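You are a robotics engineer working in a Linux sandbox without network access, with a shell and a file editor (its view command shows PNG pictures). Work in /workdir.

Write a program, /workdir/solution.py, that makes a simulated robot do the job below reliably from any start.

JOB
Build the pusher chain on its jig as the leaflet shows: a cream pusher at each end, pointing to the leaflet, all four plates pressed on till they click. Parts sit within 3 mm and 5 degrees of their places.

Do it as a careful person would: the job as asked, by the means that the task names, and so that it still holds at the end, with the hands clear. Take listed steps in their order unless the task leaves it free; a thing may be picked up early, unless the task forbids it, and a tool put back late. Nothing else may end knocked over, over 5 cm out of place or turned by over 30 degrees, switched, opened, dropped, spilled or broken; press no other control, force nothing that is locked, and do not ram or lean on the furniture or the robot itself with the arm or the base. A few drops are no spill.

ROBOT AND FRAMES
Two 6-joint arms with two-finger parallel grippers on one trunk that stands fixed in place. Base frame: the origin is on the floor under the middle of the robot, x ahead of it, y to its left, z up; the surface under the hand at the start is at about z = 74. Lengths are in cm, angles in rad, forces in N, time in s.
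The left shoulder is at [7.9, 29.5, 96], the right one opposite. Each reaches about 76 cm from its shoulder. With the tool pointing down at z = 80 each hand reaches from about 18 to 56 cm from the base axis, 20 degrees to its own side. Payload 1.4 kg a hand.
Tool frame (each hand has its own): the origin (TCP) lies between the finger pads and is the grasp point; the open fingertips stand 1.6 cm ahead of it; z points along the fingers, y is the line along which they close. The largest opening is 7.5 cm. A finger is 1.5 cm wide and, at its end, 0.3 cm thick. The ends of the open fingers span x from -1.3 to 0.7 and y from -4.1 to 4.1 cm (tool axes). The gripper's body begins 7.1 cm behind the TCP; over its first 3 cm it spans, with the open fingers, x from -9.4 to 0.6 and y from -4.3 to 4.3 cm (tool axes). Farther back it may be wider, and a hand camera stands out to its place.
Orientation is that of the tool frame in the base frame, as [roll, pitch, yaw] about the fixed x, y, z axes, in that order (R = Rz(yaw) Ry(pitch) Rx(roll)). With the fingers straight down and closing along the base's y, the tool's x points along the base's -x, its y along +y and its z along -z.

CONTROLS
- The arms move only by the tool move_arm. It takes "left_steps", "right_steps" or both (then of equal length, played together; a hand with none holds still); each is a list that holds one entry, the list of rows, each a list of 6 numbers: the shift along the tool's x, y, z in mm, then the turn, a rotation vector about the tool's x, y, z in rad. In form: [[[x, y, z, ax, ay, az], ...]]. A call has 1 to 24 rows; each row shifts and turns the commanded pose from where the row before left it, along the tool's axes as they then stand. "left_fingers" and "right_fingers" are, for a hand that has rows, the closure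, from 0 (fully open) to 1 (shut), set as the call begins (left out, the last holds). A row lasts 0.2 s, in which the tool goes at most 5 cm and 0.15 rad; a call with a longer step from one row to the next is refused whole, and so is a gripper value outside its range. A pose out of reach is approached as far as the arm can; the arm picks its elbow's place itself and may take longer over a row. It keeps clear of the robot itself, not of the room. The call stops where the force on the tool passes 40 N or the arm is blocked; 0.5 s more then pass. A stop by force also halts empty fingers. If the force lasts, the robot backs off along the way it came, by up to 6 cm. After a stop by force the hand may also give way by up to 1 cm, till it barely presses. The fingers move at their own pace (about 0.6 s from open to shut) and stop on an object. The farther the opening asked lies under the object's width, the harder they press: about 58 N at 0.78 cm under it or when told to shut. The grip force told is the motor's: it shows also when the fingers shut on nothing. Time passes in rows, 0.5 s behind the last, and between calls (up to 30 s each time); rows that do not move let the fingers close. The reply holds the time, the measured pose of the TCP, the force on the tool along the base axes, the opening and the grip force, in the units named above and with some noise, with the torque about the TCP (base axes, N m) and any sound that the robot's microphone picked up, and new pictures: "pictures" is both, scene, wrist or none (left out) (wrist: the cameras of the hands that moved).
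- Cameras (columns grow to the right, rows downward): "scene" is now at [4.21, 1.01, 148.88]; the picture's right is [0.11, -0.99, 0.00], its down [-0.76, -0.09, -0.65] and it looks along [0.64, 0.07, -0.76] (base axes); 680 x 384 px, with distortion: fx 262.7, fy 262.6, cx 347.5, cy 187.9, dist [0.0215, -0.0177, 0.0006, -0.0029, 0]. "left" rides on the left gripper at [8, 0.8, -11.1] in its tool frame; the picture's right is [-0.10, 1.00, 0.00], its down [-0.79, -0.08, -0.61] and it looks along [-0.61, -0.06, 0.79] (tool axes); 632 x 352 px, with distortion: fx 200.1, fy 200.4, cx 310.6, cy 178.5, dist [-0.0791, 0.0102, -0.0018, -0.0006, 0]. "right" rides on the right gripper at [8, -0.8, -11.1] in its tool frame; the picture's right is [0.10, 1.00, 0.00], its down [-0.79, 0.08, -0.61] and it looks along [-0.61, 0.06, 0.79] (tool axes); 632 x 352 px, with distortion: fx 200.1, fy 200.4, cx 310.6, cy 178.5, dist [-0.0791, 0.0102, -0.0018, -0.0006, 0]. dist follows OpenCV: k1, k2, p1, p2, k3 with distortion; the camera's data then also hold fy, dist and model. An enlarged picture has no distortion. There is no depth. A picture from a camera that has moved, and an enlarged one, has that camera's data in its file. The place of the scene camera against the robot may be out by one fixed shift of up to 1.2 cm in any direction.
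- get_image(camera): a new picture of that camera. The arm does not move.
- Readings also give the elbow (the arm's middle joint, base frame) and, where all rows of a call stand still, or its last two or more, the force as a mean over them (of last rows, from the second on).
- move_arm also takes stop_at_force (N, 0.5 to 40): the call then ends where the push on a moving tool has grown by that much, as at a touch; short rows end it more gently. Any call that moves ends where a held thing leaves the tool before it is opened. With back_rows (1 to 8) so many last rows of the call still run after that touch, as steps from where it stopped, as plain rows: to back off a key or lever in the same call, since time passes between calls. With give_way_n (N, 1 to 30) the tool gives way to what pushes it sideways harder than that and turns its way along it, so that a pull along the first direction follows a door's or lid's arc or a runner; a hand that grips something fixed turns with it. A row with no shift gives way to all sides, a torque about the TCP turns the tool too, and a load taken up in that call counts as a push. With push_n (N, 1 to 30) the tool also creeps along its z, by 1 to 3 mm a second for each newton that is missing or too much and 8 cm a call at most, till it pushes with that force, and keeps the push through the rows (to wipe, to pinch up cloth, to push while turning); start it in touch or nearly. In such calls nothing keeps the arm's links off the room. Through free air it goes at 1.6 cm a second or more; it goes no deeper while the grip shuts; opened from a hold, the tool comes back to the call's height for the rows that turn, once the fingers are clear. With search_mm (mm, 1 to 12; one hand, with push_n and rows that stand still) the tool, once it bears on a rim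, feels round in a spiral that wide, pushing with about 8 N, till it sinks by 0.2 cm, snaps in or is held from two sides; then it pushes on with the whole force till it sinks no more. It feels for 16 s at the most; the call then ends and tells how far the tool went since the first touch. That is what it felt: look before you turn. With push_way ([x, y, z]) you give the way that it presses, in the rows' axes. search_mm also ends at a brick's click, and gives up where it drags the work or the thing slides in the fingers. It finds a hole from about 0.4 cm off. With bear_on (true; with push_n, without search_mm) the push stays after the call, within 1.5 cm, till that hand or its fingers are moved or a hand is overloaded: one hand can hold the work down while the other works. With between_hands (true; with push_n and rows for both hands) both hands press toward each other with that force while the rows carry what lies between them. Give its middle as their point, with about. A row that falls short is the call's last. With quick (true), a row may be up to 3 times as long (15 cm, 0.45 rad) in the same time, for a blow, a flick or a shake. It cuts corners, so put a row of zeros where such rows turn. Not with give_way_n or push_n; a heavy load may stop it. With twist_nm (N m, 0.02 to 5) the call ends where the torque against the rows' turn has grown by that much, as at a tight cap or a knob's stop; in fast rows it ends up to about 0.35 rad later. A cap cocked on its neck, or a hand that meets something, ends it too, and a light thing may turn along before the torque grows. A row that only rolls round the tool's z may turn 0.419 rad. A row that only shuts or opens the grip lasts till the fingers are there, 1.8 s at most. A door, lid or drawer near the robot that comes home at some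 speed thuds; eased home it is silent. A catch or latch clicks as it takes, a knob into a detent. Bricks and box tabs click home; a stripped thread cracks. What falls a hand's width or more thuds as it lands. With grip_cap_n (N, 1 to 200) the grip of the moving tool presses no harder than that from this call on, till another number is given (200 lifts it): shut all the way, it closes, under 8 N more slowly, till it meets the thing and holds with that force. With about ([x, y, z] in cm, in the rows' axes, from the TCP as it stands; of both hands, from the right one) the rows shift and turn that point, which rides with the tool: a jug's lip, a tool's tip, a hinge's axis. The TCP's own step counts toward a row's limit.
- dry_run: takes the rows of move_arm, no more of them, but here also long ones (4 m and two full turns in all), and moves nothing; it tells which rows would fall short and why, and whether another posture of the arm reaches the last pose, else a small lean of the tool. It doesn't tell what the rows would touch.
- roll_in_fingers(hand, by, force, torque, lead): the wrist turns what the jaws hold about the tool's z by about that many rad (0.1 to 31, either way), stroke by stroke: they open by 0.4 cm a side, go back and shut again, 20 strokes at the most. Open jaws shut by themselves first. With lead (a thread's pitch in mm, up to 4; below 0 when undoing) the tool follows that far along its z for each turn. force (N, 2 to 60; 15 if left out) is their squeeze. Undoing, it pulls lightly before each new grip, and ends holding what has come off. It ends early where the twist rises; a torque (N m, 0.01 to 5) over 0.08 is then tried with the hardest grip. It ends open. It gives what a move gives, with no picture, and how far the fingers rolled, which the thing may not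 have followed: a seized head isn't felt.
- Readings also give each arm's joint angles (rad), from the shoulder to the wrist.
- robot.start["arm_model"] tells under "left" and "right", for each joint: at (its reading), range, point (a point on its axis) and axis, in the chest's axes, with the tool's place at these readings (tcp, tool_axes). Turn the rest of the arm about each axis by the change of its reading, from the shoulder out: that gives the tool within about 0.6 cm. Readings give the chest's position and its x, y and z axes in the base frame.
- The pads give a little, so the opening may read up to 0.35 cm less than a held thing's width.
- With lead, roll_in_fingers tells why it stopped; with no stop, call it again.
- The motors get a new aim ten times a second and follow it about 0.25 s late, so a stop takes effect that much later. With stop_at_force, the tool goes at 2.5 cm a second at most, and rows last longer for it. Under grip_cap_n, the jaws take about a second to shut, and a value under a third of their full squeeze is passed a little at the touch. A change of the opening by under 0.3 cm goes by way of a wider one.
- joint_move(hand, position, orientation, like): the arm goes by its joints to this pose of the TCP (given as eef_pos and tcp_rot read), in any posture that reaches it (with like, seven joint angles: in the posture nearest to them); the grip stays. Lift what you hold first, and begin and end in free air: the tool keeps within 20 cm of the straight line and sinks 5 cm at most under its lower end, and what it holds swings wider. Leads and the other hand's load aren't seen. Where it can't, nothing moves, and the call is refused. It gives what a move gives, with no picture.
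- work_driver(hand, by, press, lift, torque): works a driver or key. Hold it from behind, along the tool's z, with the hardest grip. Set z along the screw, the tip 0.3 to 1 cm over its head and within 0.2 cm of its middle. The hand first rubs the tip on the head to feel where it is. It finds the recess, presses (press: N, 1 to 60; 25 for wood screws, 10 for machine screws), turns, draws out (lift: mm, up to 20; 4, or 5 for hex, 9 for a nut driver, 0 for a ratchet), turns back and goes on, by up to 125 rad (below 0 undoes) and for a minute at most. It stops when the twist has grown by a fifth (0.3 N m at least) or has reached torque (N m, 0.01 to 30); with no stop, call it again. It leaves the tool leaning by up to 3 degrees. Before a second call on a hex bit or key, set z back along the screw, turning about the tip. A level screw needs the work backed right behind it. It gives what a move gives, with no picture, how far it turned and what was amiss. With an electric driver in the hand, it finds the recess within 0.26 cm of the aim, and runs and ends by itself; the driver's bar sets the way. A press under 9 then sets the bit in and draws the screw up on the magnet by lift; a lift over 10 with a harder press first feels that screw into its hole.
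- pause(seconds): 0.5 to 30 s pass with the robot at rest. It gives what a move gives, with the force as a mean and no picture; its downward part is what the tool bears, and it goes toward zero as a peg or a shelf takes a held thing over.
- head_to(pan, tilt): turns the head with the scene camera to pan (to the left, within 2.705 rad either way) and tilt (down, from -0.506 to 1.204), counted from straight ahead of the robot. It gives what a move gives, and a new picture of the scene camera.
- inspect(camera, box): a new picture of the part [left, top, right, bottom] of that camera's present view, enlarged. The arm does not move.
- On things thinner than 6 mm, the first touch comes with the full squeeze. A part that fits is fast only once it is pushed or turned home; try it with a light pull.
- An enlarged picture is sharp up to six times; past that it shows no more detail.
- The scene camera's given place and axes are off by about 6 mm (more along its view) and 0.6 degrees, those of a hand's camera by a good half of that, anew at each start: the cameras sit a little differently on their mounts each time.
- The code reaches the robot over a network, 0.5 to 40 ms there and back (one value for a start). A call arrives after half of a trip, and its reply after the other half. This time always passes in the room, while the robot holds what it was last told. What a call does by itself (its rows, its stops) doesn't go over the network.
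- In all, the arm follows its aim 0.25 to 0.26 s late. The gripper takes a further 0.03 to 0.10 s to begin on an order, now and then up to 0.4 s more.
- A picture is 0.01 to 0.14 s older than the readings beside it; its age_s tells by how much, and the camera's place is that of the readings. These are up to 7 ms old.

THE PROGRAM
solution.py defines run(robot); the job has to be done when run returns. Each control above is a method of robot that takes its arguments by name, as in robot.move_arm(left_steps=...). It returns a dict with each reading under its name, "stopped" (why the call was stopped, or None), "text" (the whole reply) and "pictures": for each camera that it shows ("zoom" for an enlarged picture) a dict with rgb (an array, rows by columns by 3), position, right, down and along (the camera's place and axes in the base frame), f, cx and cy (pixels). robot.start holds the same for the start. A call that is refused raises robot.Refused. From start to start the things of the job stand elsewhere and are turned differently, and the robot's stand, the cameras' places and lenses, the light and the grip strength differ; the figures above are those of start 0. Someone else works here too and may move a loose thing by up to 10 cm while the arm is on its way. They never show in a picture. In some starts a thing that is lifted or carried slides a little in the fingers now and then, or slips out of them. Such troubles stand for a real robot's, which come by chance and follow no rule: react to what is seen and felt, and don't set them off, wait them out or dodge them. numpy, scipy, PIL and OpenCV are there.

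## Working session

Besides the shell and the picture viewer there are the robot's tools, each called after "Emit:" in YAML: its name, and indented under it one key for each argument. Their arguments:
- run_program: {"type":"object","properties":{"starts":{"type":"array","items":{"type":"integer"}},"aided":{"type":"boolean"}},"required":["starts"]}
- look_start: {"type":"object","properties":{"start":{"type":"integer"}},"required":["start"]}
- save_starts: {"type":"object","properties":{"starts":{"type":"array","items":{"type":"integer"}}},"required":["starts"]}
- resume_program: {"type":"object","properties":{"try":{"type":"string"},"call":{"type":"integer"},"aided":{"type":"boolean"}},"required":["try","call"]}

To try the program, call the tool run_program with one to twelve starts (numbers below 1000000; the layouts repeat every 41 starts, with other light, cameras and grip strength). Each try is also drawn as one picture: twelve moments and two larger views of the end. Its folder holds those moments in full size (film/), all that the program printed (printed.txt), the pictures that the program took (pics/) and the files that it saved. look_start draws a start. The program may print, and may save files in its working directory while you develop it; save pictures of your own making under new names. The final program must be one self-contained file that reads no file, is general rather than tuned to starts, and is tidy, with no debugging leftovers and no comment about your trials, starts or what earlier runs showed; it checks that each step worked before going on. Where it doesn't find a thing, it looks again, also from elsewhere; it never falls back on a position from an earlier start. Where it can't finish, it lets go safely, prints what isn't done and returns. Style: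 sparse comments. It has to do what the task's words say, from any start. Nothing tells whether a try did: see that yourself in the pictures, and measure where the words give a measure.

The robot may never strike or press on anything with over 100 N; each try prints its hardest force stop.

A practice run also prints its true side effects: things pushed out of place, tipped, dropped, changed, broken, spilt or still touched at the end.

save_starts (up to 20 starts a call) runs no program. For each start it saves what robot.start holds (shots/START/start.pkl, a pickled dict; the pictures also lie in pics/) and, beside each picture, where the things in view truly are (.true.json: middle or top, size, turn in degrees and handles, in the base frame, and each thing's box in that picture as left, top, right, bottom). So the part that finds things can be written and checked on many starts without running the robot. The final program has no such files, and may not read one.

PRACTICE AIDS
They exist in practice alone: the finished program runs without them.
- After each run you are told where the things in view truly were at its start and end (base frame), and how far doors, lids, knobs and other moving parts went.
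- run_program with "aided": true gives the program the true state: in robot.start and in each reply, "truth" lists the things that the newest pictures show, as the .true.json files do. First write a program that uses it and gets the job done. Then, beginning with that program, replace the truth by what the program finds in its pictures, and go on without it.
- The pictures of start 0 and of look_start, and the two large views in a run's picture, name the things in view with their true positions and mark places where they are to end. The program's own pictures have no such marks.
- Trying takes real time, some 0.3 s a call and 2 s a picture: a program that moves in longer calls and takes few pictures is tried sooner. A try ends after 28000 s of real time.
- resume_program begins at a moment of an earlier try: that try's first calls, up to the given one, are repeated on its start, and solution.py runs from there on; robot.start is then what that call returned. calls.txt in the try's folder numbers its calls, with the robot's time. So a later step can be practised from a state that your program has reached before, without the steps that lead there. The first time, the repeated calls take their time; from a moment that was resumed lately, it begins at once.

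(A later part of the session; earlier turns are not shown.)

```bash
cd /workdir && for s in 2 4 6 7 8 9 11 12 13 14 17 18; do echo "--- $s"; awk '/^== /{k=$2} (k=="plain"||k=="pusher") && /^== |over:|push [0-9]|examine|HEARD|force|Setback|NOT|STOP/' runs/016_start$s/log.txt | head -42 | cut -c1-112 | awk '/^== /{print substr($0,1,70)} /over:|push /{print substr($0,1,42)} /examine|HEARD|Setback|NOT|STOP/{print substr($0,1,70)} /force 4/{print substr($0,1,42)}' | tr -s ' ' | tr '\n' '|' | sed 's/|==/\n==/g' ; echo; done | head -80
```

```text
--- 2
== plain plate [52.49 -4.57] right w1.8/1.8 pitch 15 to [ 44.8 -12.32
== plain plate [39.3 22.85] left w5.4/5.4 pitch 0 to [42.03 15.26 74.
== plain plate [42.08 15.12] left w1.8/1.8 pitch 15 to -3.6 cost 0.4| over: at [ 0.32 -0.28 5.08] rot [-0.63 | push 0.1: at [ 0.24 -0.46 0.54] rot [-0|[114] examine 0.97 [ 0.29 -0.79 1.48] rot [-0.37 -1.19 -0.04]|[116] examine 0.99 [-0.09 -0.9 2.09] rot [-0.12 2.24 0.13]| HEARD snap| force 4 off [ 0.29 0.15 -2.56] F [-1.0|Setback: one plain plate is not where it was seen
== plain plate [ 40.75 -17.42] right w1.8/1.8 pitch 1 to [ 34.95 -15.5
== plain plate [ 35.06 -15.48] left w1.8/1.8 pitch 23 to 3.6 cost 1.1| over: at [-0.05 0.23 6.81] rot [-0.38 | push 0.1: at [0.26 1.97 5.13] rot [ 0.13| push 0.6: at [-0. 1.32 1.55] rot [ 0|[130] examine 0.90 [-0.32 0.41 1.41] rot [ 1.1 -1.75 0.25]|[132] examine 0.87 [-0.23 1.01 1.23] rot [ 1.74 -0.08 0.1 ]| HEARD snap| force 4 off [ 0.27 -1.07 -1.87] F [-0.4
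== pusher plate [34.01 -6.86] left w1.2/1.2 pitch 14 to -10.8 cost 0.9| over: at [0.14 0.15 8.51] rot [-0.32 0.| push 0.1: at [0.13 2.08 6.03] rot [ 0.24| push 0.6: at [0.04 1.72 5.73] rot [ 0.24| push 1.3: at [-0.17 1.99 5.77] rot [ 0| over: at [0.25 0.12 7.85] rot [-0.58 -0.| push 0.1: at [0.38 0.46 5.07] rot [-0.65| push 0.6: at [ 0.31 -0.15 4.45] rot [-0| HEARD snap| push 1.3: at [ 0.02 -0.83 0.29] rot [-0|Setback: the hand's camera does not make out the jig
== pusher plate [52.53 18.01] left w1.2/1.2 pitch 22 to -10.8 cost 0.8| over: at [-0.04 0.07 7.71] rot [-0.4 | push 0.1: at [-0.09 0.51 4.02] rot [-0| push 0.6: at [-0.2 0.11 3.47] rot [-0|[153] examine 0.74 [-0.91 0.88 1.44] rot [-0.3 -1.44 0.53]|[155] examine 0.89 [0.02 0.47 2.37] rot [-0.45 -0.36 0.46]|
--- 4
== pusher plate [ 28.68 -10.01] right w1.2/1.2 pitch 20 to [ 32.71 -23
== plain plate [26.86 12.39] right w1.8/1.8 pitch 2 to 3.6 cost 0.2| over: at [ 0.3 -0.13 3.73] rot [ 0.33 | HEARD snap| push 0.1: at [0.19 0.04 1.94] rot [ 0.39|[95] examine 0.90 [ 0.53 -0.06 2.03] rot [ 0.79 -0.58 -0.1 ]|[97] examine 0.96 [0.36 0.08 2.37] rot [ 0.35 -0.59 -0.01]| force 4 off [-0.26 0.39 -1.3 ] F [-3.1
== plain plate [ 35.72 -17.08] right w1.8/1.8 pitch 11 to -3.6 cost 1.| over: at [-0.26 0.26 11.17] rot [ 0.18 | push 0.1: at [ 0.38 -1.35 8.54] rot [-0| push 0.6: at [ 0.02 -0.56 6.32] rot [-0| HEARD snap| push 1.3: at [ 1. -0.26 1.3 ] rot [ 0|[106] examine 0.80 [ 0.23 -0.41 1.05] rot [0.05 0.03 0.29]|[108] examine 0.85 [-0.5 -0.79 1.03] rot [1.22 0.17 0.25]| force 4 off [-0.5 -0.06 -2.19] F [-1.2
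== pusher plate [ 32.72 -23.25] right w1.2/1.2 pitch 8 to 10.8 cost 0.| over: at [-0.2 -0.16 8.67] rot [ 0.25 | push 0.1: at [0.62 1.05 6.71] rot [ 0.67| push 0.6: at [0.78 0.68 4.77] rot [ 0.59| push 1.3: at [0.65 0.66 1. ] rot [ 0.68|[117] examine 0.88 [-0.5 0.25 2.84] rot [-0.69 0.12 0.04]|[119] examine 0.87 [-0.31 0.13 3.06] rot [-1.75 1.01 -0.08]| HEARD snap| force 4 off [ 0.26 -0.86 -0.81] F [-0.2
== pusher plate [35.81 2.44] left w1.2/1.2 pitch 17 to -10.8 cost 0.2| over: at [ 0.09 0.27 10.74] rot [-0.01 | push 0.1: at [0.5 1.24 5.77] rot [ 0.3 | push 0.6: at [0.15 0.68 1.39] rot [ 0.21|[128] examine 0.90 [0.25 1.11 2.39] rot [-0.48 0.44 0.05]|[130] examine 0.82 [0.01 0.95 2.94] rot [-1.49 -0.57 0.16]| HEARD snap|
--- 6
== pusher plate [56.47 6.3 ] right w1.2/1.2 pitch 44 to [ 55.91 -22.0|
--- 7
== pusher plate [39.97 -9.5 ] right w1.2/1.2 pitch 6 to [ 35.03 -27.51
== plain plate [43.27 3.17] right w1.8/1.8 pitch 6 to [ 27.35 -25.41 
== plain plate [ 27.29 -25.43] right w1.8/1.8 pitch 8 to 3.6 cost 0.4| over: at [0.13 0.25 6.28] rot [0.22 0.22| push 0.1: at [0.17 0.32 2.86] rot [0.4 |[103] examine 0.92 [0.01 0.44 3.55] rot [ 0.65 -1.16 0.22]|[105] examine 0.96 [-0.75 -0.16 2.56] rot [ 1.03 -0.62 -0.19]| HEARD snap| force 4 off [-0.68 2.59 -1.11] F [-3.9
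== plain plate [ 26.43 -18.96] right w1.8/1.8 pitch 7 to -3.6 cost 0.4| over: at [ 0.14 -0.15 7.77] rot [-0.03 | push 0.1: at [0.49 0.42 3.79] rot [ 0.13|[114] examine 0.87 [0.38 0.02 2.94] rot [-0.08 -0.38 -0.11]|[116] examine 0.89 [0.73 0.17 4.06] rot [ 0.25 -0.81 -0.13]| HEARD snap| force 4 off [-0.96 1.15 -0.91] F [0.23
== pusher plate [ 35.13 -27.58] right w1.2/1.2 pitch 0 to 10.8 cost 0.| over: at [ 0.3 -0.28 6.75] rot [-0.01 | push 0.1: at [-0.01 0.9 1.79] rot [ 0|[125] examine 0.90 [-0.17 0.56 2.26] rot [-1.23 -0.25 -0.18]|[127] examine 0.90 [-0.08 0.46 2.36] rot [-0.91 0.26 0.09]| HEARD snap| force 4 off [-1.38 0.26 -1.73] F [ 0.3
== pusher plate [36.3 2.91] left w1.2/1.2 pitch 8 to -10.8 cost 0.5| over: at [-0.12 0.14 8.65] rot [-0.12 | push 0.1: at [-0.62 -1. 2.38] rot [-0|[136] examine 0.89 [-0.43 0.15 2.21] rot [-0.39 0.31 0.25]|[138] examine 0.82 [-0.48 0.09 2.88] rot [-1.6 -0.92 0.29]| HEARD snap| force 4 off [ 2.35 2.22 -0.1 ] F [-0.7|
--- 8
== plain plate [ 30.2 -13.4] left w1.8/1.8 pitch 15 to -3.6 cost 0.9| over: at [-0.09 -0.2 8.69] rot [ 0.09 | push 0.1: at [ 0.16 -0.35 3.5 ] rot [ 0|[96] examine 0.92 [-1.49 -0.11 3.45] rot [ 0.64 0.72 -0.48]|[98] examine 0.97 [ 0.55 -0.16 3.7 ] rot [ 0.81 -0.36 -0.28]| HEARD snap| force 4 off [-0.52 0.93 -1.52] F [-1.6|Setback: no hand can get at a plain plate
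== plain plate [29.7 19.4] left w1.8/1.8 pitch 15 to 3.6 cost 2.0| over: at [-0.32 0.3 4.83] rot [-0.11 | push 0.1: at [-0.37 0.25 2.1 ] rot [ 0|[108] examine 0.93 [-0.08 -0.23 1.74] rot [ 0.35 -0.62 0.08]|[110] examine 0.96 [-0.42 -0.37 2.79] rot [1.42 2.68 0.35]| HEARD snap| force 4 off [ 0.08 1. -2.29] F [-1.7
== pusher plate [33.01 -4.63] left w1.2/1.2 pitch 5 to -10.8 cost 0.4| over: at [ 0.29 -0.34 10.03] rot [-0.16 | push 0.1: at [0.56 0.91 8.15] rot [ 0.13| push 0.6: at [0.56 1.09 5.94] rot [ 0.13| push 1.3: at [0.5 0.94 0.98] rot [-0.09|[119] examine 0.77 [0.51 1.05 2.38] rot [-1.48 0.56 0.16]|[121] examine 0.79 [1.04 1.2 2.84] rot [-1.71 1.29 -0.01]| HEARD snap| force 4 off [-0.99 -0.73 -0.68] F [-3. 
== pusher plate [28.49 2.53] right w1.2/1.2 pitch 22 to 10.8 cost 0.8| over: at [ 0.35 -0.16 7.81] rot [-0.34 | push 0.1: at [0.12 0.36 2.87] rot [-0.28|[130] examine 0.87 [ 0.17 -0.03 2.75] rot [-1.75 -0.22 -0.64]|[132] examine 0.91 [0.49 0.15 1.81] rot [-1.57 -0.72 -0.51]| HEARD snap| force 4 off [ 0.13 0.5 -2.98] F [1.18|
--- 9
== pusher plate [44.75 4.91] left w1.2/1.2 pitch 0 to [35.53 -9.68 74|Setback: one pusher plate is not where it was seen
== plain plate [45.71 -4.26] left w1.8/1.8 pitch 11 to [41.01 18.84 74
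== pusher plate [44.74 4.84] left w1.2/1.2 pitch 7 to [50.46 31.36 74
== plain plate [24.94 19.68] left w1.8/1.8 pitch 8 to -3.6 cost 0.5| over: at [-0.27 -0.27 7.72] rot [-0.22 | push 0.1: at [1.74 3.65 5.7 ] rot [ 0.67| push 0.6: at [1.97 3.85 5.17] rot [ 0.72| push 1.3: at [0.93 4.34 4.28] rot [ 1.15|[101] examine 0.53 [ 0.9 0.52 -2.41] rot [-2.11 -3.16 -0.97]|[103] examine 0.62 [ 0.23 1.11 -3.14] rot [-1.19 -3.56 0.6 ]| force 4 off [ -1.61 -4.55 -12.59] F [ |NOT SEATED
== plain plate [47.79 15.77] left w1.8/1.8 pitch 6 to -3.6 cost 2.1|Setback: the plain plate is not rightly between the fingers|STOP stopped in row 2 (left hand): the held thing left the tool; the c
== plain plate [44.77 9.61] left w1.8/1.8 pitch 25 to -3.6 cost 0.4|Setback: the plain plate is not rightly between the fingers|Setback: one plain plate is not where it was seen
== plain plate [44.8 9.65] left w1.8/1.8 pitch 28 to -3.6 cost 1.6|Setback: the plain plate is not rightly between the fingers|Setback: one plain plate is not where it was seen
== plain plate [44.8 9.61] left w1.8/1.8 pitch 23 to -3.6 cost 2.7|Setback: the plain plate is not rightly between the fingers|Setback: one plain plate is not where it was seen|Setback: one plain plate is not where it was seen|Setback: one plain plate is not where it was seen
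== plain plate [44.38 7.81] left w5.4/5.4 pitch 5 to -3.6 cost 8.5|Setback: the plain plate is not rightly between the fingers|Setback: one plain plate is not where it was seen
== plain plate [44.83 9.65] left w1.8/1.8 pitch 28 to -3.6 cost 5.9|Setback: one plain plate is not where it was seen
== plain plate [44.04 13.11] left w1.8/1.8 pitch 27 to -3.6 cost 5.8|Setback: one plain plate is not where it was seen
== plain plate [44.56 9.52] left w1.8/1.8 pitch 24 to -3.6 cost 6.7|Setback: one plain plate is not where it was seen|
--- 11
== pusher plate [53.05 18.86] left w1.2/1.2 pitch 15 to [49.53 30.39 7
== pusher plate [53.09 12.85] left w1.2/1.2 pitch 15 to [43.09 31.9 7|
--- 12
== pusher plate [50.82 2.46] left w1.2/1.2 pitch 19 to [44.23 22.62 7
== plain plate [55.12 16.57] left w1.8/1.8 pitch 17 to [46.75 5.41 74
== plain plate [30.82 -1.5 ] left w1.8/1.8 pitch 9 to -3.6 cost 0.4| over: at [0.09 0.13 8.23] rot [0.02 0.13| push 0.1: at [0.13 0.84 4.62] rot [0.27 | push 0.6: at [0.2 1.09 4.32] rot [0.27 | push 1.3: at [1.24 1.26 3.61] rot [ 0.35|[96] examine 0.94 [-0.5 -0.14 1.94] rot [ 0.21 -1.3 -0.5 ]|[98] examine 0.99 [-0.49 -0.26 1.63] rot [ 0.46 -0.73 -0.48]| HEARD snap| force 4 off [-0.26 -0.31 -3.09] F [ 2.5
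== plain plate [46.87 5.25] left w1.8/1.8 pitch 8 to 3.6 cost 1.1| over: at [ 0.29 -0.03 7.34] rot [-0.65 | push 0.1: at [-0.26 -0.35 1.98] rot [-0|[107] examine 0.91 [0.48 0.1 1.97] rot [-0.13 -1.19 -0.15]|[109] examine 0.98 [0.2 0.04 2.14] rot [0.91 1.1 0.18]| HEARD snap| force 4 off [ 0.19 0.49 -3.16] F [ 0.2
== pusher plate [44.4 22.58] left w1.2/1.2 pitch 15 to -10.8 cost 0.4| over: at [ 0.02 -0.13 6.9 ] rot [-0.03 | push 0.1: at [ 0.02 -0.02 3.53] rot [ 0|[118] examine 0.82 [-0.18 1.04 2.09] rot [-1.48 0.31 0.11]|[120] examine 0.81 [-0.65 0.38 1.11] rot [-1.14 0.09 -0.2 ]| HEARD snap| force 4 off [-0.82 -0.55 -4.32] F [ 2.4
== pusher plate [36.29 4.68] left w1.2/1.2 pitch 37 to 10.8 cost 2.4| over: at [-0.38 -0.25 8.56] rot [0.06 0| push 0.1: at [ 0.07 -0.22 4.51] rot [0.| push 0.6: at [-0.05 -0.34 2.33] rot [ 0|[129] examine 0.68 [ 0.31 -1.37 3.17] rot [-1.44 -0.1 1.08]|[131] examine 0.66 [ 0.24 -1.62 3.21] rot [-1.14 0.29 1.64]| force 4 off [ 0.64 -0.23 -0.98] F [-0.1| HEARD snap|
--- 13
== pusher plate [56.52 7. ] right w1.2/1.2 pitch 45 to [ 61.21 -25.0
== plain plate [42.5 5.34] left w5.4/5.4 pitch 30 to -3.6 cost 4.0| over: at [0.03 0.27 9.35] rot [-0.17 -0.| push 0.1: at [1.16 2.23 6.72] rot [ 0.37| push 0.6: at [1.34 2.58 6.5 ] rot [ 0.46| push 1.3: at [1.82 3.53 6.17] rot [ 0.72| over: at [ 0.1 -0.35 6.68] rot [-0.17 | push 0.1: at [0.57 0.57 5.27] rot [ 0.05| push 0.6: at [0.83 0.69 1.73] rot [-0.02|[105] examine 0.93 [ 0.06 -0.9 1.71] rot [ 1.37 0.35 -0.16]|[107] examine 0.92 [ 0.1 -0.7 1.56] rot [ 1.34 0.34 -0.22]| HEARD snap| force 4 off [ 0.12 0.38 -3. ] F [ 2.6
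== plain plate [ 47.13 -17.16] right w1.8/1.8 pitch 19 to [ 47.07 -19.
== plain plate [ 47.13 -19.34] right w5.4/5.4 pitch 37 to 3.6 cost 5.6| over: at [0.31 0.17 8.45] rot [-0.07 0.| push 0.1: at [-0.45 1.62 7.26] rot [ 0| push 0.6: at [-0.3 2.28 7.16] rot [ 0| push 1.3: at [-1.58 5.57 7.18] rot [ 1| over: at [ 0.38 -0.03 4.78] rot [ 0.13 | push 0.1: at [0.04 0.79 2.83] rot [ 0.3 |[125] examine 0.93 [-0.18 -0.3 1.68] rot [1.67 0.01 0.02]|[127] examine 0.93 [-0.21 -0.21 1.65] rot [1.72 0.1 0.13]| HEARD snap| force 4 off [-0.26 -0.47 -2.94] F [-0.4|STOP stopped in row 5 (right hand): the arm was blocked (hand on somet|Setback: the right arm fell short: stopped in row 5 (right hand): the |Setback: no plain plate is to be found within reach|Setback: no plain plate is to be found within reach|Setback: no plain plate is to be found within reach|Setback: no plain plate is to be found within reach|Setback: no plain plate is to be found within reach|Setback: no plain plate is to be found within reach|Setback: no plain plate is to be found within reach|Setback: no plain plate is to be found within reach|Setback: no plain plate is to be found within reach|Setback: no plain plate is to be found within reach|
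--- 14
== pusher plate [41.7 3.76] left w1.2/1.2 pitch 0 to [46.41 15.36 74
== plain plate [ 39.14 -21.92] right w1.8/1.8 pitch 34 to [ 43.52 -25.
== plain plate [37.65 8.33] left w1.8/1.8 pitch 7 to -3.6 cost 1.1| over: at [-0.16 0.21 6.2 ] rot [-0.04 | push 0.1: at [-0.56 -0.53 2.11] rot [-0|[101] examine 0.93 [-1. -0.32 3.7 ] rot [ 0.36 0.84 -0.14]|[103] examine 0.93 [-1.21 -0.25 4.19] rot [ 0.42 1.51 -0.01]| HEARD snap| force 4 off [ 0.48 1.71 -1.53] F [ 0.2
== plain plate [ 43.62 -26.08] right w1.8/1.8 pitch 1 to 3.6 cost 0.3| over: at [-0.07 0.17 8.62] rot [0.18 0| push 0.1: at [ 0.31 -0.27 2.41] rot [0.|[112] examine 0.92 [ 0.55 -0.21 2.12] rot [ 0.97 -0.69 0.4 ]|[114] examine 0.98 [ 0.47 -0.27 2.12] rot [ 1.19 -0.89 0.58]| HEARD snap| force 4 off [-0.61 0.67 -2.64] F [-0.1
== pusher plate [ 33.29 -14.57] right w1.2/1.2 pitch 0 to 10.8 cost 0.| over: at [0.09 0.04 9.13] rot [-0.28 0.| push 0.1: at [ 0.9 -2.15 5.75] rot [-0| push 0.6: at [ 0.82 -1.94 5.57] rot [-0| push 1.3: at [ 0.78 -1.82 5.39] rot [-0| over: at [0.36 0.12 4. ] rot [0.18 0.1 | push 0.1: at [0.26 0.32 1.03] rot [0.4 |[127] examine 0.90 [0.2 0.09 1.89] rot [-0.83 -0.36 -0.55]|[129] examine 0.91 [0.39 0.03 1.99] rot [-0.52 0.11 -0.32]| HEARD snap| force 4 off [-0.49 0.24 -1.78] F [1.12
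== pusher plate [46.77 15.31] left w1.2/1.2 pitch 0 to -10.8 cost 0.0| over: at [0.3 0. 6.29] rot [-0.06 -0.| push 0.1: at [0.51 0.44 1.15] rot [ 0.01|[138] examine 0.91 [0.33 0.99 2.21] rot [-0.76 0.83 0.68]|[140] examine 0.86 [0.19 0.68 2.53] rot [-1.55 -0.32 0.5 ]| HEARD snap|
--- 17
== plain plate [44.49 1.98] left w1.8/1.8 pitch 23 to [30.56 17.3 74|Setback: one plain plate is not where it was seen
== plain plate [30.9 17.24] left w5.4/5.4 pitch 0 to -3.6 cost 1.9| over: at [0.15 0.19 5.52] rot [ 0.2 -0.| push 0.1: at [-0.06 -0.14 2.62] rot [ 0|[93] examine 0.98 [ 0.13 -0.01 2.37] rot [1.9 0.5 0.05]|[95] examine 0.98 [-0.93 0.14 3.96] rot [ 0.67 0.11 -0.15]| HEARD snap| force 4 off [ 0.88 0.91 -0.5 ] F [0.19
== plain plate [28.19 17.22] left w5.4/5.4 pitch 25 to 3.6 cost 2.9| over: at [-0.03 0.09 6.77] rot [-0.31 | push 0.1: at [-0.01 0.22 2.16] rot [-0|[104] examine 0.86 [-0.03 -1.11 1.97] rot [ 0.94 0.43 -0.07]|[106] examine 0.98 [-1.55 -0.25 4.3 ] rot [ 0.72 0.58 -0.62]| HEARD snap| force 4 off [-0.51 -1.34 -0.4 ] F [ 1.8
== pusher plate [26.17 9.23] left w1.2/1.2 pitch 1 to -10.8 cost 0.0| over: at [ 0.11 -0.1 6.13] rot [-0.07 | push 0.1: at [-0.36 -0.69 2.26] rot [-0|[115] examine 0.91 [-0.22 0.45 1.86] rot [-0.64 0.34 0.25]|[117] examine 0.84 [-0.4 0.15 3.34] rot [-1.37 -0.29 0.17]| HEARD snap| force 4 off [-0.43 -1.22 -0.18] F [-0.6
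== pusher plate [26.11 -1.83] right w1.2/1.2 pitch 21 to 10.8 cost 0.1| over: at [-0.08 0.18 5.04] rot [-0.12 | push 0.1: at [-0.43 0.89 1.45] rot [-0|[126] examine 0.90 [-0.28 0.9 1.47] rot [-0.71 -0.35 -0.14]|[128] examine 0.85 [-2.15 0.13 0.59] rot [-1.3 0.47 0.19]| HEARD snap| force 4 off [ 0.47 -1.8 -3.12] F [-2.5|
--- 18
== pusher plate [ 48.15 -12.95] right w1.2/1.2 pitch 0 to [ 46.17 -23.
== pusher plate [48.15 -1.03] right w1.2/1.2 pitch 15 to [ 51.8 -25.6
== plain plate [ 53.12 -16.69] right w1.8/1.8 pitch 12 to [47.11 -6.59
== plain plate [55.14 6.04] left w1.8/1.8 pitch 22 to [47.09 2.85 74
== plain plate [47.2 -6.7] right w1.8/1.8 pitch 1 to 3.6 cost 0.7| over: at [0.2 0.01 7.26] rot [ 0.07 -0.| push 0.1: at [-0.3 1.2 6.08] rot [ 0| push 0.6: at [-0.28 0.79 2.81] rot [ 0|[120] examine 0.95 [-1.87 0.44 4.65] rot [-0.86 1.57 0.34]|[122] examine 0.98 [-1.44 0.44 4.89] rot [-0.83 1.54 0.22]| HEARD snap| force 4 off [-0.35 2.11 -0.93] F [-0.6
== plain plate [47.16 2.78] left w1.8/1.8 pitch 32 to -3.6 cost 2.5| over: at [ 0.26 -0.19 7.49] rot [-0.1 | push 0.1: at [-0.38 -0.15 2.18] rot [-0|[131] examine 0.97 [ 0.41 -0.37 1.32] rot [-0.37 -1.07 0.59]|[133] examine 0.91 [-0.07 -0.41 1.73] rot [1.37 0.47 0.84]| HEARD snap| force 4 off [-0.87 -1.87 -2.64] F [ 2.1
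== pusher plate [ 46.41 -23.31] right w1.2/1.2 pitch 15 to 10.8 cost 0| over: at [-0.37 0.21 10.64] rot [ 0.21 | push 0.1: at [-0.3 1.56 9.85] rot [ 0| push 0.6: at [0.24 0.83 4.18] rot [ 0.13| push 1.3: at [0.25 0.89 0.88] rot [ 0.03|[143] examine 0.84 [0.24 0.62 2.36] rot [-1.73 -0.37 -0.5 ]|[145] examine 0.81 [0.48 0.59 0.99] rot [-1.55 0.12 -0.25]| HEARD snap| force 4 off [ 0.34 -0.82 -2.76] F [-1.4
== pusher plate [ 51.97 -25.54] right w1.2/1.2 pitch 22 to [36. 15.2
== pusher plate [36. 15.79] left w1.2/1.2 pitch 22 to -10.8 cost 0.9| over: at [-0.24 -0.27 8.24] rot [-0.28 | push 0.1: at [-0.06 0.2 4.49] rot [-0| push 0.6: at [0.06 0.5 1.47] rot [-0.07|
```

```bash
cd /workdir && for s in 2 4 6 7 8 9 11 12 13 14 17 18; do echo "--- $s"; awk '/^== /{k=$2} (k=="inner") && /^== |over:|push [0-9]|examine|HEARD|force|Setback|NOT|STOP/' runs/016_start$s/log.txt | head -30 | awk '/^== /{print "==",$6,$7,$8,$9,$10,$11,$12,$13} /over:|push /{sub(/rot.*F/,"F"); sub(/gap.*/,""); print} /examine|HEARD|Setback|NOT|STOP/{print substr($0,1,70)}' | tr -s ' ' | tr '\n' '|' | sed 's/|==/\n==/g; s/: at//g; s/\([0-9]\.[0-9]\)[0-9]/\1/g' | grep over ; done | head -70 | cut -c1-330
```

```text
--- 2
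== -34.0] right w1.8/1.8 pitch 15 to 14.4 cost| over [ 0.1 0.0 21.9] F [-6.5 -1.7 0.8] | push 0.1 [-0.7 -0.3 0.1] F [-0.6 0.9 1.9] |[62] examine 0.7 [0.3 0.4 0.4] rot [-0.2 -2.0 -0.2]
== -18. ] right w1.8/1.8 pitch 30 to 7.2| over [-0.2 -0.0 25.4] F [1.4 0.1 0.9] | push 0.1 [-1.3 0.7 17.7 ] F [-1.6 -2.6 7.3] | push 0.6 [-1.2 0.6 17.2] F [-3. -3.4 8. ] | push 1.3 [-1.3 0.0 16.1] F [-5.9 -5.1 8.8] | over [-0.0 -0.0 27.2] F [-8. -2.9 0.8] | push 0.1 [-1.4 -0.4 15.5] F [ 1.9 -0.6 6.5] | push 0.6 [-0.9 -0.6 0.9 ] 
== -14.3] left w1.8/1.8 pitch 22 to -7.20000000000001 cost| over [-0.2 0.2 27.5] F [-1.4 -0.4 0.3] | push 0.1 [-0.4 -0.4 1.5] F [0.2 0.2 0.2] | push 0.6 [-0.4 -0.5 -0.7] F [-1.3 0.5 2.6] |[88] examine 0.6 [-0.6 -0.7 -0.1] rot [-0.0 1.6 -0.2]
== left w1.8/1.8 pitch 22 to 0.0 cost 0.4| over [ 0.3 -0.1 23.9] F [0.8 0.9 0.3] | push 0.1 [0.3 0.7 1.1] F [-0.3 -0.5 1.3] |[101] examine 0.7 [-0.0 -0.1 -0.9] rot [-0.8 0.9 -0.0]|
--- 4
== -29.6] right w1.8/1.8 pitch 1 to 7.2 cost| over [-0.2 0.0 25.7] F [ 1.8 1.4 -0.1] | push 0.1 [0.1 0. 0.6] F [ 0.5 -0.8 2. ] |[49] examine 0.6 [0.1 0.6 0.5] rot [ 1.1 -0.4 0.2]
== -44.5] right w1.8/1.8 pitch 0 to 14.4 cost| over [-0.3 0.1 28.0] F [ 2. 0.6 -1. ] | push 0.1 [-3.0 4.5 23.4] F [-0.3 -1.7 9.5] | push 0.6 [-3.2 4.7 22.8] F [-1.3 -1.3 9.8] | push 1.3 [-3.4 4.8 21.8] F [-2.8 -2.1 13.4] | over [-0.2 -0.2 25.7] F [ 0.3 -0.6 -0.1] | push 0.1 [-0.5 0.7 16.1] F [-1.5 -0.5 5.8] | push 0.6 [-0.3 -0.3
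== -36.8 ] right w1.8/1.8 pitch 8 to 0.0| over [ 0.1 -0.0 28.9] F [1.9 1.2 0.3] | push 0.1 [0.3 0.5 0.6] F [0.8 0.8 3.3] |[72] examine 0.6 [0.7 0.5 1.1] rot [ 0.7 -0.5 0.2]
== -14.0] left w1.8/1.8 pitch 8 to -7.20000000000001 cost| over [ 0.2 0.0 21.1] F [-4.9 3.3 0.9] | push 0.1 [0.5 0.8 0.8] F [-0.2 -0.7 2.2] |[86] examine 0.6 [-0.7 0.6 1.2] rot [ 1.2 -0.0 0.1 ]|
--- 6
== left w1.8/1.8 pitch 22 to -7.20000000000001 cost 0.5| over [-0.1 0.3 24.8 ] F [ 2.5 -1.1 -0.7] | push 0.1 [ 1.4 0.5 13.2] F [0.7 0.4 1.9] | push 0.6 [ 1.0 -0.7 0.0] F [-3.8 0.1 2.1] |[62] examine 0.9 [-0.3 0.2 -0.8] rot [ 0.6 1.0 -0.0]
== -39.0] right w5.4/5.4 pitch 22 to 14.4 cost| over [-0.3 -0.1 26.1] F [-8.9 -2.6 0.7] | push 0.1 [ 0.2 -0.8 1.1] F [-1.9 0.2 3.6] |[71] examine 0.5 [0.1 0.8 0.7] rot [ 8.9 -0.7 -0.4]
== left w1.8/1.8 pitch 30 to 0.0 cost 0.9| over [-0.0 0.2 25.7] F [ 1.1 -0.4 0.7] | push 0.1 [-0.7 -0.3 0.9] F [-2.4 0.8 2.1] |[84] examine 0.7 [ 0.3 -0.3 -0.5] rot [-1.2 1.9 0.2]|Setback: no hand can get at a inner link|Setback: no hand can get at a inner link|Setback: no hand can get at a inner link|Setback: no hand can get at
--- 7
== -20.8] right w1.8/1.8 pitch 2 to 0.0 cost| over [ 0.1 -0.2 27.2] F [-1.3 -0.8 -0.9] | push 0.1 [0.3 0.3 3.3] F [-0.5 -0.2 0.1] | push 0.6 [ 0.2 0.7 -1.0] F [-0.1 -0.6 2.1] |[63] examine 0.7 [0.5 0.4 0.2] rot [ 1.7 -0.9 0.4]
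== -38.1] right w1.8/1.8 pitch 1 to 7.2 cost| over [ 0.0 -0.1 25.8] F [-3.5 -1.9 0.3] | push 0.1 [-1.1 1.5 15.4] F [-0.9 0.1 5.4] | push 0.6 [-0.4 1.0 -1.7] F [1. 1.2 3.9] |[72] examine 0.5 [ 0.5 -0.2 0.8] rot [ 1.7 -0.9 0.0]
== -28.1] right w1.8/1.8 pitch 1 to 14.4 cost| over [-0.1 0.1 27.2] F [0. 0.4 1. ] | push 0.1 [ 0.5 -0.0 -0.5] F [1.1 1.3 1.7] |[82] examine 0.7 [-1.3 -0.1 -1.2] rot [ 1.4 -0.6 -0.3]
== -29.6] right w5.4/5.4 pitch 15 to -7.20000000000001 cost| over [ 0.0 -0.0 27.6] F [-2.3 -2.6 0.4] | push 0.1 [ 0.7 -0.0 0.1] F [ 0.1 -0.6 1.9] |[93] examine 0.5 [ 0.1 -0.0 0.8] rot [-0.2 1.0 1.4]|
--- 8
== -20.2 ] right w1.8/1.8 pitch 7 to 14.4| over [ 0.1 0.2 26.6] F [-4.3 -1.2 1.1] | push 0.1 [-0.5 -0.7 0.5] F [-1.4 -0.8 2.5] |[50] examine 0.6 [ 0.3 -0.1 0.0] rot [-0.8 -1.6 -0.0]
== -13.0] right w1.8/1.8 pitch 22 to 7.2 cost| over [ 0.3 0.3 16.8] F [ 5.7 4.5 -0.1] | push 0.1 [0.6 0.4 0.6] F [6.4 2.5 4.8] |[59] examine 0.6 [1.8 0.8 2.2] rot [ 0.4 -0.4 0.1]
== -14.2] left w1.8/1.8 pitch 7 to -7.20000000000001 cost| over [ 0.2 0.0 27.1] F [ 0.6 -0.7 0.5] | push 0.1 [ 0.6 0.2 14.0] F [0.4 0.3 6.2] | push 0.6 [ 0.7 -0.1 3.3] F [-0.7 -0.1 2.2] | push 1.3 [ 0.6 -0.3 -2.3] F [-1.4 1. 5.3] |[73] examine 0.5 [ 0.4 -0.2 1.3] rot [ 0.9 -2.0 -0.0]
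== -15.5] left w1.8/1.8 pitch 15 to 0.0 cost| over [ 0.2 0.2 23.7] F [-0.8 0.2 0.1] | push 0.1 [ 1.8 0.4 14.3] F [-1.1 0.3 4.7] | push 0.6 [ 1.7 -0.7 -1.6] F [-0.6 0. 2.9] |[87] examine 0.6 [ 0.3 -0.5 -0.9 ] rot [0.4 1.1 0.0]|
--- 9
== -13.3] right w1.8/1.8 pitch 7 to 14.4 cost| over [ 0.0 0.0 27.6] F [ 2.7 1.6 -0.1] | push 0.1 [ 0.5 -0.0 2.9] F [2.9 3.4 0.5] | push 0.6 [ 0.6 -0.0 0.4] F [1.4 1.7 3.2] |[57] examine 0.6 [ 0.3 -0.3 1.1 ] rot [-0.1 -0.9 0.7 ]
== -13.7] right w1.8/1.8 pitch 22 to 7.2 cost| over [-0.2 0.3 29.9] F [-0.1 -1.2 -0.5] | push 0.1 [ 0.6 1.0 17.9 ] F [-1.2 -1.2 4. ] | push 0.6 [ 0.2 1.4 17.1] F [2.4 0.7 6.6] | push 1.3 [0.7 0.7 1.4] F [-0.4 0.4 2.1] |[66] examine 0.6 [1.3 0.4 1.6] rot [-0.1 -0.8 -0.3]
== left w1.8/1.8 pitch 1 to -7.20000000000001 cost 0.0| over [ 0.0 -0.1 25.3] F [ 0.4 -1.6 0.2] | push 0.1 [-0.6 -0.6 0.1] F [-0.3 0.3 0.8] |[79] examine 0.5 [-1. 0.2 1.4] rot [1.1 0.2 0.2]
== left w1.8/1.8 pitch 0 to 0.0 cost 0.0| over [ 0.0 0.0 22.6] F [0.4 0. 0.1] | push 0.1 [-0.2 0.2 -0.5] F [-1.2 -0.3 -0.4] |[92] examine 0.6 [ 0. 0.3 -0.0] rot [ 0.6 -0.2 0.1 ]|
--- 11
== -14.5] right w5.4/5.4 pitch 38 to 14.4 cost| over [ 0.2 -0.2 25.4 ] F [ 0.1 0.8 -1.3] | push 0.1 [ 0.7 -0.7 16.8 ] F [-1.4 0.6 7.7] | push 0.6 [ 1.5 -0.3 16.3] F [-3.8 -0.1 8.2] | push 1.3 [ 1.5 -0.1 -0.1 ] F [-3.1 -0.8 6.4] |[54] examine 0.5 [-0.1 -0.1 0.7] rot [-0.0 -0.2 -0.3]
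== -10.2] left w5.4/5.4 pitch 22 to -7.20000000000001 cost| over [-0.1 -0.0 26.2] F [ 6.6 -1.9 -0.5] | push 0.1 [-0.1 0.1 0.5] F [-0.9 0.5 1.2] |[68] examine 0.4 [-0.2 -0.4 1.1] rot [-0.2 0.7 0.3]
== -10.7] left w5.4/5.4 pitch 22 to 0.0 cost| over [-0.2 -0.0 25.6] F [ 2.7 -1. -0.6] | push 0.1 [-0.2 -0.0 1.2] F [-0.5 0.1 0.8] | push 0.6 [-0.2 -0.1 0.6] F [-0.4 0.2 4.5] |[83] examine 0.4 [-0.6 0.1 1.8] rot [9.1 1.6 0.8]|[85] examine 0.4 [-0.5 0.1 1.8] rot [10.1 1.8 1.2]|[87] examine 0.3 [-2.7 -3.0 6.0] rot [ 8.9 0.7 -0.5]|S
== left w5.4/5.4 pitch 22 to 0.0 cost 2.1| over [ 0.3 -0.1 26.9] F [ 0.7 -0.5 0.4] | push 0.1 [0.1 2.0 2.7] F [-0.3 0.5 1.6] | push 0.6 [0.2 2.7 0.2] F [ 0.2 -0.2 0.2] |[100] examine 0.7 [0.9 2.7 0.6] rot [0.2 0.4 0.3]|
--- 12
== left w1.8/1.8 pitch 1 to -7.20000000000001 cost 0.0| over [-0.1 0.3 22.5] F [-0.9 0.6 -0.3] | push 0.1 [ 0.5 1.1 15.2] F [-0.1 0.7 6.8] | push 0.6 [ 0.6 0.6 -1.5] F [0.3 0.3 2.1] |[54] examine 0.6 [ 0.1 0.2 -0.0] rot [ 0.0 -0.9 0.1]
== -16.7] right w1.8/1.8 pitch 8 to 14.4 cost| over [-0.3 -0.2 24.3] F [0.4 0.1 0. ] | push 0.1 [-0.9 0.9 16.1] F [-0.5 -1. 6.9] | push 0.6 [-0.8 0.5 15.4] F [-0.9 -2.2 8. ] | push 1.3 [-1.6 -0.0 -0.9] F [-0.9 -1.6 6.2] |[63] examine 0.6 [-0.3 -0.5 1.1] rot [-2.0 -0.5 0.2]
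== -24.0] right w1.8/1.8 pitch 30 to 7.2 cost| over [-0.0 0.3 23.2 ] F [ 1.1 1.1 -0.4] | push 0.1 [-0.7 -0.1 1.5] F [-1.6 -0.9 2.7] | push 0.6 [-0.9 0.1 1.0] F [-1.2 -0.5 4.9] |[72] examine 0.5 [ 0.3 0.0 -0.1] rot [0.8 2.7 0. ]
== left w1.8/1.8 pitch 7 to 0.0 cost 0.2| over [-0.0 0.3 24.0] F [-4. 0.9 -0.1] | push 0.1 [ 0.1 0.0 -0.8] F [ 3.6 -1.6 0.4] |[87] examine 0.6 [ 0.3 -0.7 -0.1] rot [-0.3 -1.0 0.0]|
--- 13
== -45.8] right w5.4/5.4 pitch 22 to 14.4 cost| over [ 0.3 -0.3 19.3 ] F [-1. -1.2 0. ] | push 0.1 [ 0.1 0.1 16.9] F [-1.8 -0.7 6.5] | push 0.6 [ 0.4 -0.4 15.8] F [0.6 0.5 3.2] | push 1.3 [0.4 0.0 0.3] F [-0.1 1.5 7. ] |[53] examine 0.5 [0.1 0.4 0.8] rot [ 8.6 -0.9 -0.6]
== left w5.4/5.4 pitch 22 to -7.20000000000001 cost 1.9| over [-0.2 0.0 28.5] F [-7.8 3.3 -0.3] | push 0.1 [-0.0 0.2 17.3] F [0.1 0. 5. ] | push 0.6 [-0.1 0.0 16.2] F [-2.3 0. 7.4] | push 1.3 [ 0.2 -0.6 -1.0] F [-6.5 2.6 6.7] |[62] examine 0.5 [-0.2 -0.8 1.3 ] rot [0.5 0.5 0.6]
== -24.3 ] right w5.4/5.4 pitch 30 to 7.2| over [ 0.1 0.1 25.1] F [-0.4 -0.8 1. ] | push 0.1 [ 0.7 -0.5 0.5] F [-1.9 -0.9 1.5] |[71] examine 0.4 [0.3 0.9 0.3] rot [10.4 0.6 0.8]
== -35.1] right w5.4/5.4 pitch 37 to 0.0 cost| over [-0.1 -0.2 25.0] F [-4.7 -3.1 0.6] | push 0.1 [ 0.1 0.6 16.4] F [-0.1 0.1 7.2] | push 0.6 [ 0.1 1.2 16.1] F [-2.5 0.6 8.1] | push 1.3 [ 0.1 1.6 15.8] F [-3.9 -1.2 9.7] | over [-0. 0.2 25.5] F [-0.6 0.1 0.1] | push 0.1 [-0.5 1.4 17.5] F [-2.5 -0.6 6.1] | push 0.6 [-0.5 1.6 16.4]
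--- 14
== -45.0] right w1.8/1.8 pitch 0 to 7.2 cost| over [-0.0 -0.1 26.0] F [-1.8 -0.7 -0.2] | push 0.1 [-0.2 0.7 3.2] F [0.2 0.4 0.7] | push 0.6 [-0.4 0.9 0.5] F [-1.3 -0.6 2.9] |[60] examine 0.6 [0.3 0.6 0.8] rot [ 1.3 -0.2 0.1 ]
== -31.3] right w1.8/1.8 pitch 1 to 14.4 cost| over [ 0.2 -0.1 26.6] F [ 3.9 2.2 -0.7] | push 0.1 [ 0.5 -0.2 0.6] F [-0.4 -0.2 3.6] |[69] examine 0.8 [-0.7 -0.4 -0.8] rot [ 0.0 -0.2 -0.0]
== -46.1] right w1.8/1.8 pitch 1 to 0.0 cost| over [-0.3 0.1 21.3] F [-0.5 0.2 0.2] | push 0.1 [0.1 0.5 0.9] F [-0.9 0.3 5. ] |[78] examine 0.6 [-0.4 0.4 0.1] rot [ 1.0 -0.0 0.1]
== left w1.8/1.8 pitch 1 to -7.20000000000001 cost 0.0| over [-0.1 0.0 24.0] F [-2.1 3. 0.7] | push 0.1 [-0.8 -0.5 0.0] F [ 0.1 -0.4 3.9] |[92] examine 0.6 [-0.8 0.2 1.0] rot [ 2.0 -0.1 -0.4]|
--- 17
== -16.3] right w1.8/1.8 pitch 0 to 14.4 cost| over [-0.1 -0.0 23.9] F [-1.7 -0.8 -0.9] | push 0.1 [-0.1 -0.0 2.6 ] F [-0.3 -0.4 1. ] | push 0.6 [-0.0 -0.0 0.3] F [-0.2 0. 3.6] |[52] examine 0.8 [-1.3 0.0 -1.3] rot [ 1.7 -0.3 -0.5]
== -19.4] right w1.8/1.8 pitch 8 to 7.2 cost| over [ 0.0 0.1 25.6] F [ 1.1 1.5 -1.3] | push 0.1 [ 0.2 0.7 11.1] F [0.5 0.6 1.8] | push 0.6 [ 0.2 -0. 0.7] F [-2.5 -2.2 2.4] |[61] examine 0.6 [1.4 0.3 2.0] rot [ 1.0 -0.8 -0.1]
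== -22.2] right w1.8/1.8 pitch 15 to 0.0 cost| over [-0.1 -0.1 27.4] F [-1.8 -3.1 0.6] | push 0.1 [0.3 0.3 5.6] F [ 0.7 -0.4 0.6] | push 0.6 [0.5 0.6 1.5] F [ 0.2 -1.1 2.7] | push 1.3 [0.5 0.7 1.1] F [-0.1 -0.9 4.8] |[70] examine 0.6 [2.0 0.3 2.1] rot [ 1.3 -0.5 0.2]
== left w1.8/1.8 pitch 0 to -7.20000000000001 cost 0.0| over [ 0.1 0.0 25.2] F [-2.5 0.5 0.8] | push 0.1 [-0.0 -0.0 0.6] F [-1.3 -0.2 0.6] |[83] examine 0.5 [-0.5 -0. 1.1] rot [-0.4 1.1 0.3]|
--- 18
== -41.3] right w1.8/1.8 pitch 0 to 14.4 cost| over [-0.1 0.3 26.8 ] F [-3.1 -1. 0.4] | push 0.1 [-1.1 1.0 17.6] F [-2.6 -1.3 6.3] | push 0.6 [-1.1 0.9 17.2] F [-1.6 -1.4 7.4] | push 1.3 [-1.5 0.5 16.3] F [-0.9 -1.5 10.4] | over [ 0.3 -0.1 26.4] F [-2. -0.7 -0.4] | push 0.1 [-0.1 -0.0 3.7 ] F [ 0.2 -0.6 0.4] | push 0.6 [-0.1 0.1
== -35.3] right w1.8/1.8 pitch 7 to 7.2 cost| over [-0.0 0.2 22.0] F [ 0.8 -0.4 0.3] | push 0.1 [-2.1 0.5 18.2] F [ 0.2 -0.3 7.9] | push 0.6 [-2.6 0.1 17.4] F [ 0.4 -0.6 8.8] | push 1.3 [-2.9 -0.1 17.1 ] F [-2.7 -2.9 10.1] | over [ 0.0 0.2 23.3] F [-1.4 -1.6 0.7] | push 0.1 [-2.3 0.1 18.4] F [ 0. -1.2 7.6] | push 0.6 [-2.6 1.0 1
== -31.3] right w1.8/1.8 pitch 22 to 0.0 cost| over [-0.2 0.1 27.0] F [2.5 1.8 0.7] | push 0.1 [-0.0 -0.3 3.2] F [ 0.1 -0.7 1.2] | push 0.6 [-0.1 -0.1 1.3 ] F [0.9 0.3 4. ] | push 1.3 [-0.0 -0.2 0.5] F [ 0.3 -0.4 6.4] |[98] examine 0.5 [ 2.2 -0.2 2.1] rot [ 1.2 -0.5 -0.4]
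== left w1.8/1.8 pitch 16 to -7.20000000000001 cost 0.8| over [-0.0 -0.1 25.0] F [ 3.8 -1.4 -0.8] | push 0.1 [ 0.4 -0.9 0.3] F [3. 0.4 1.6] |
```

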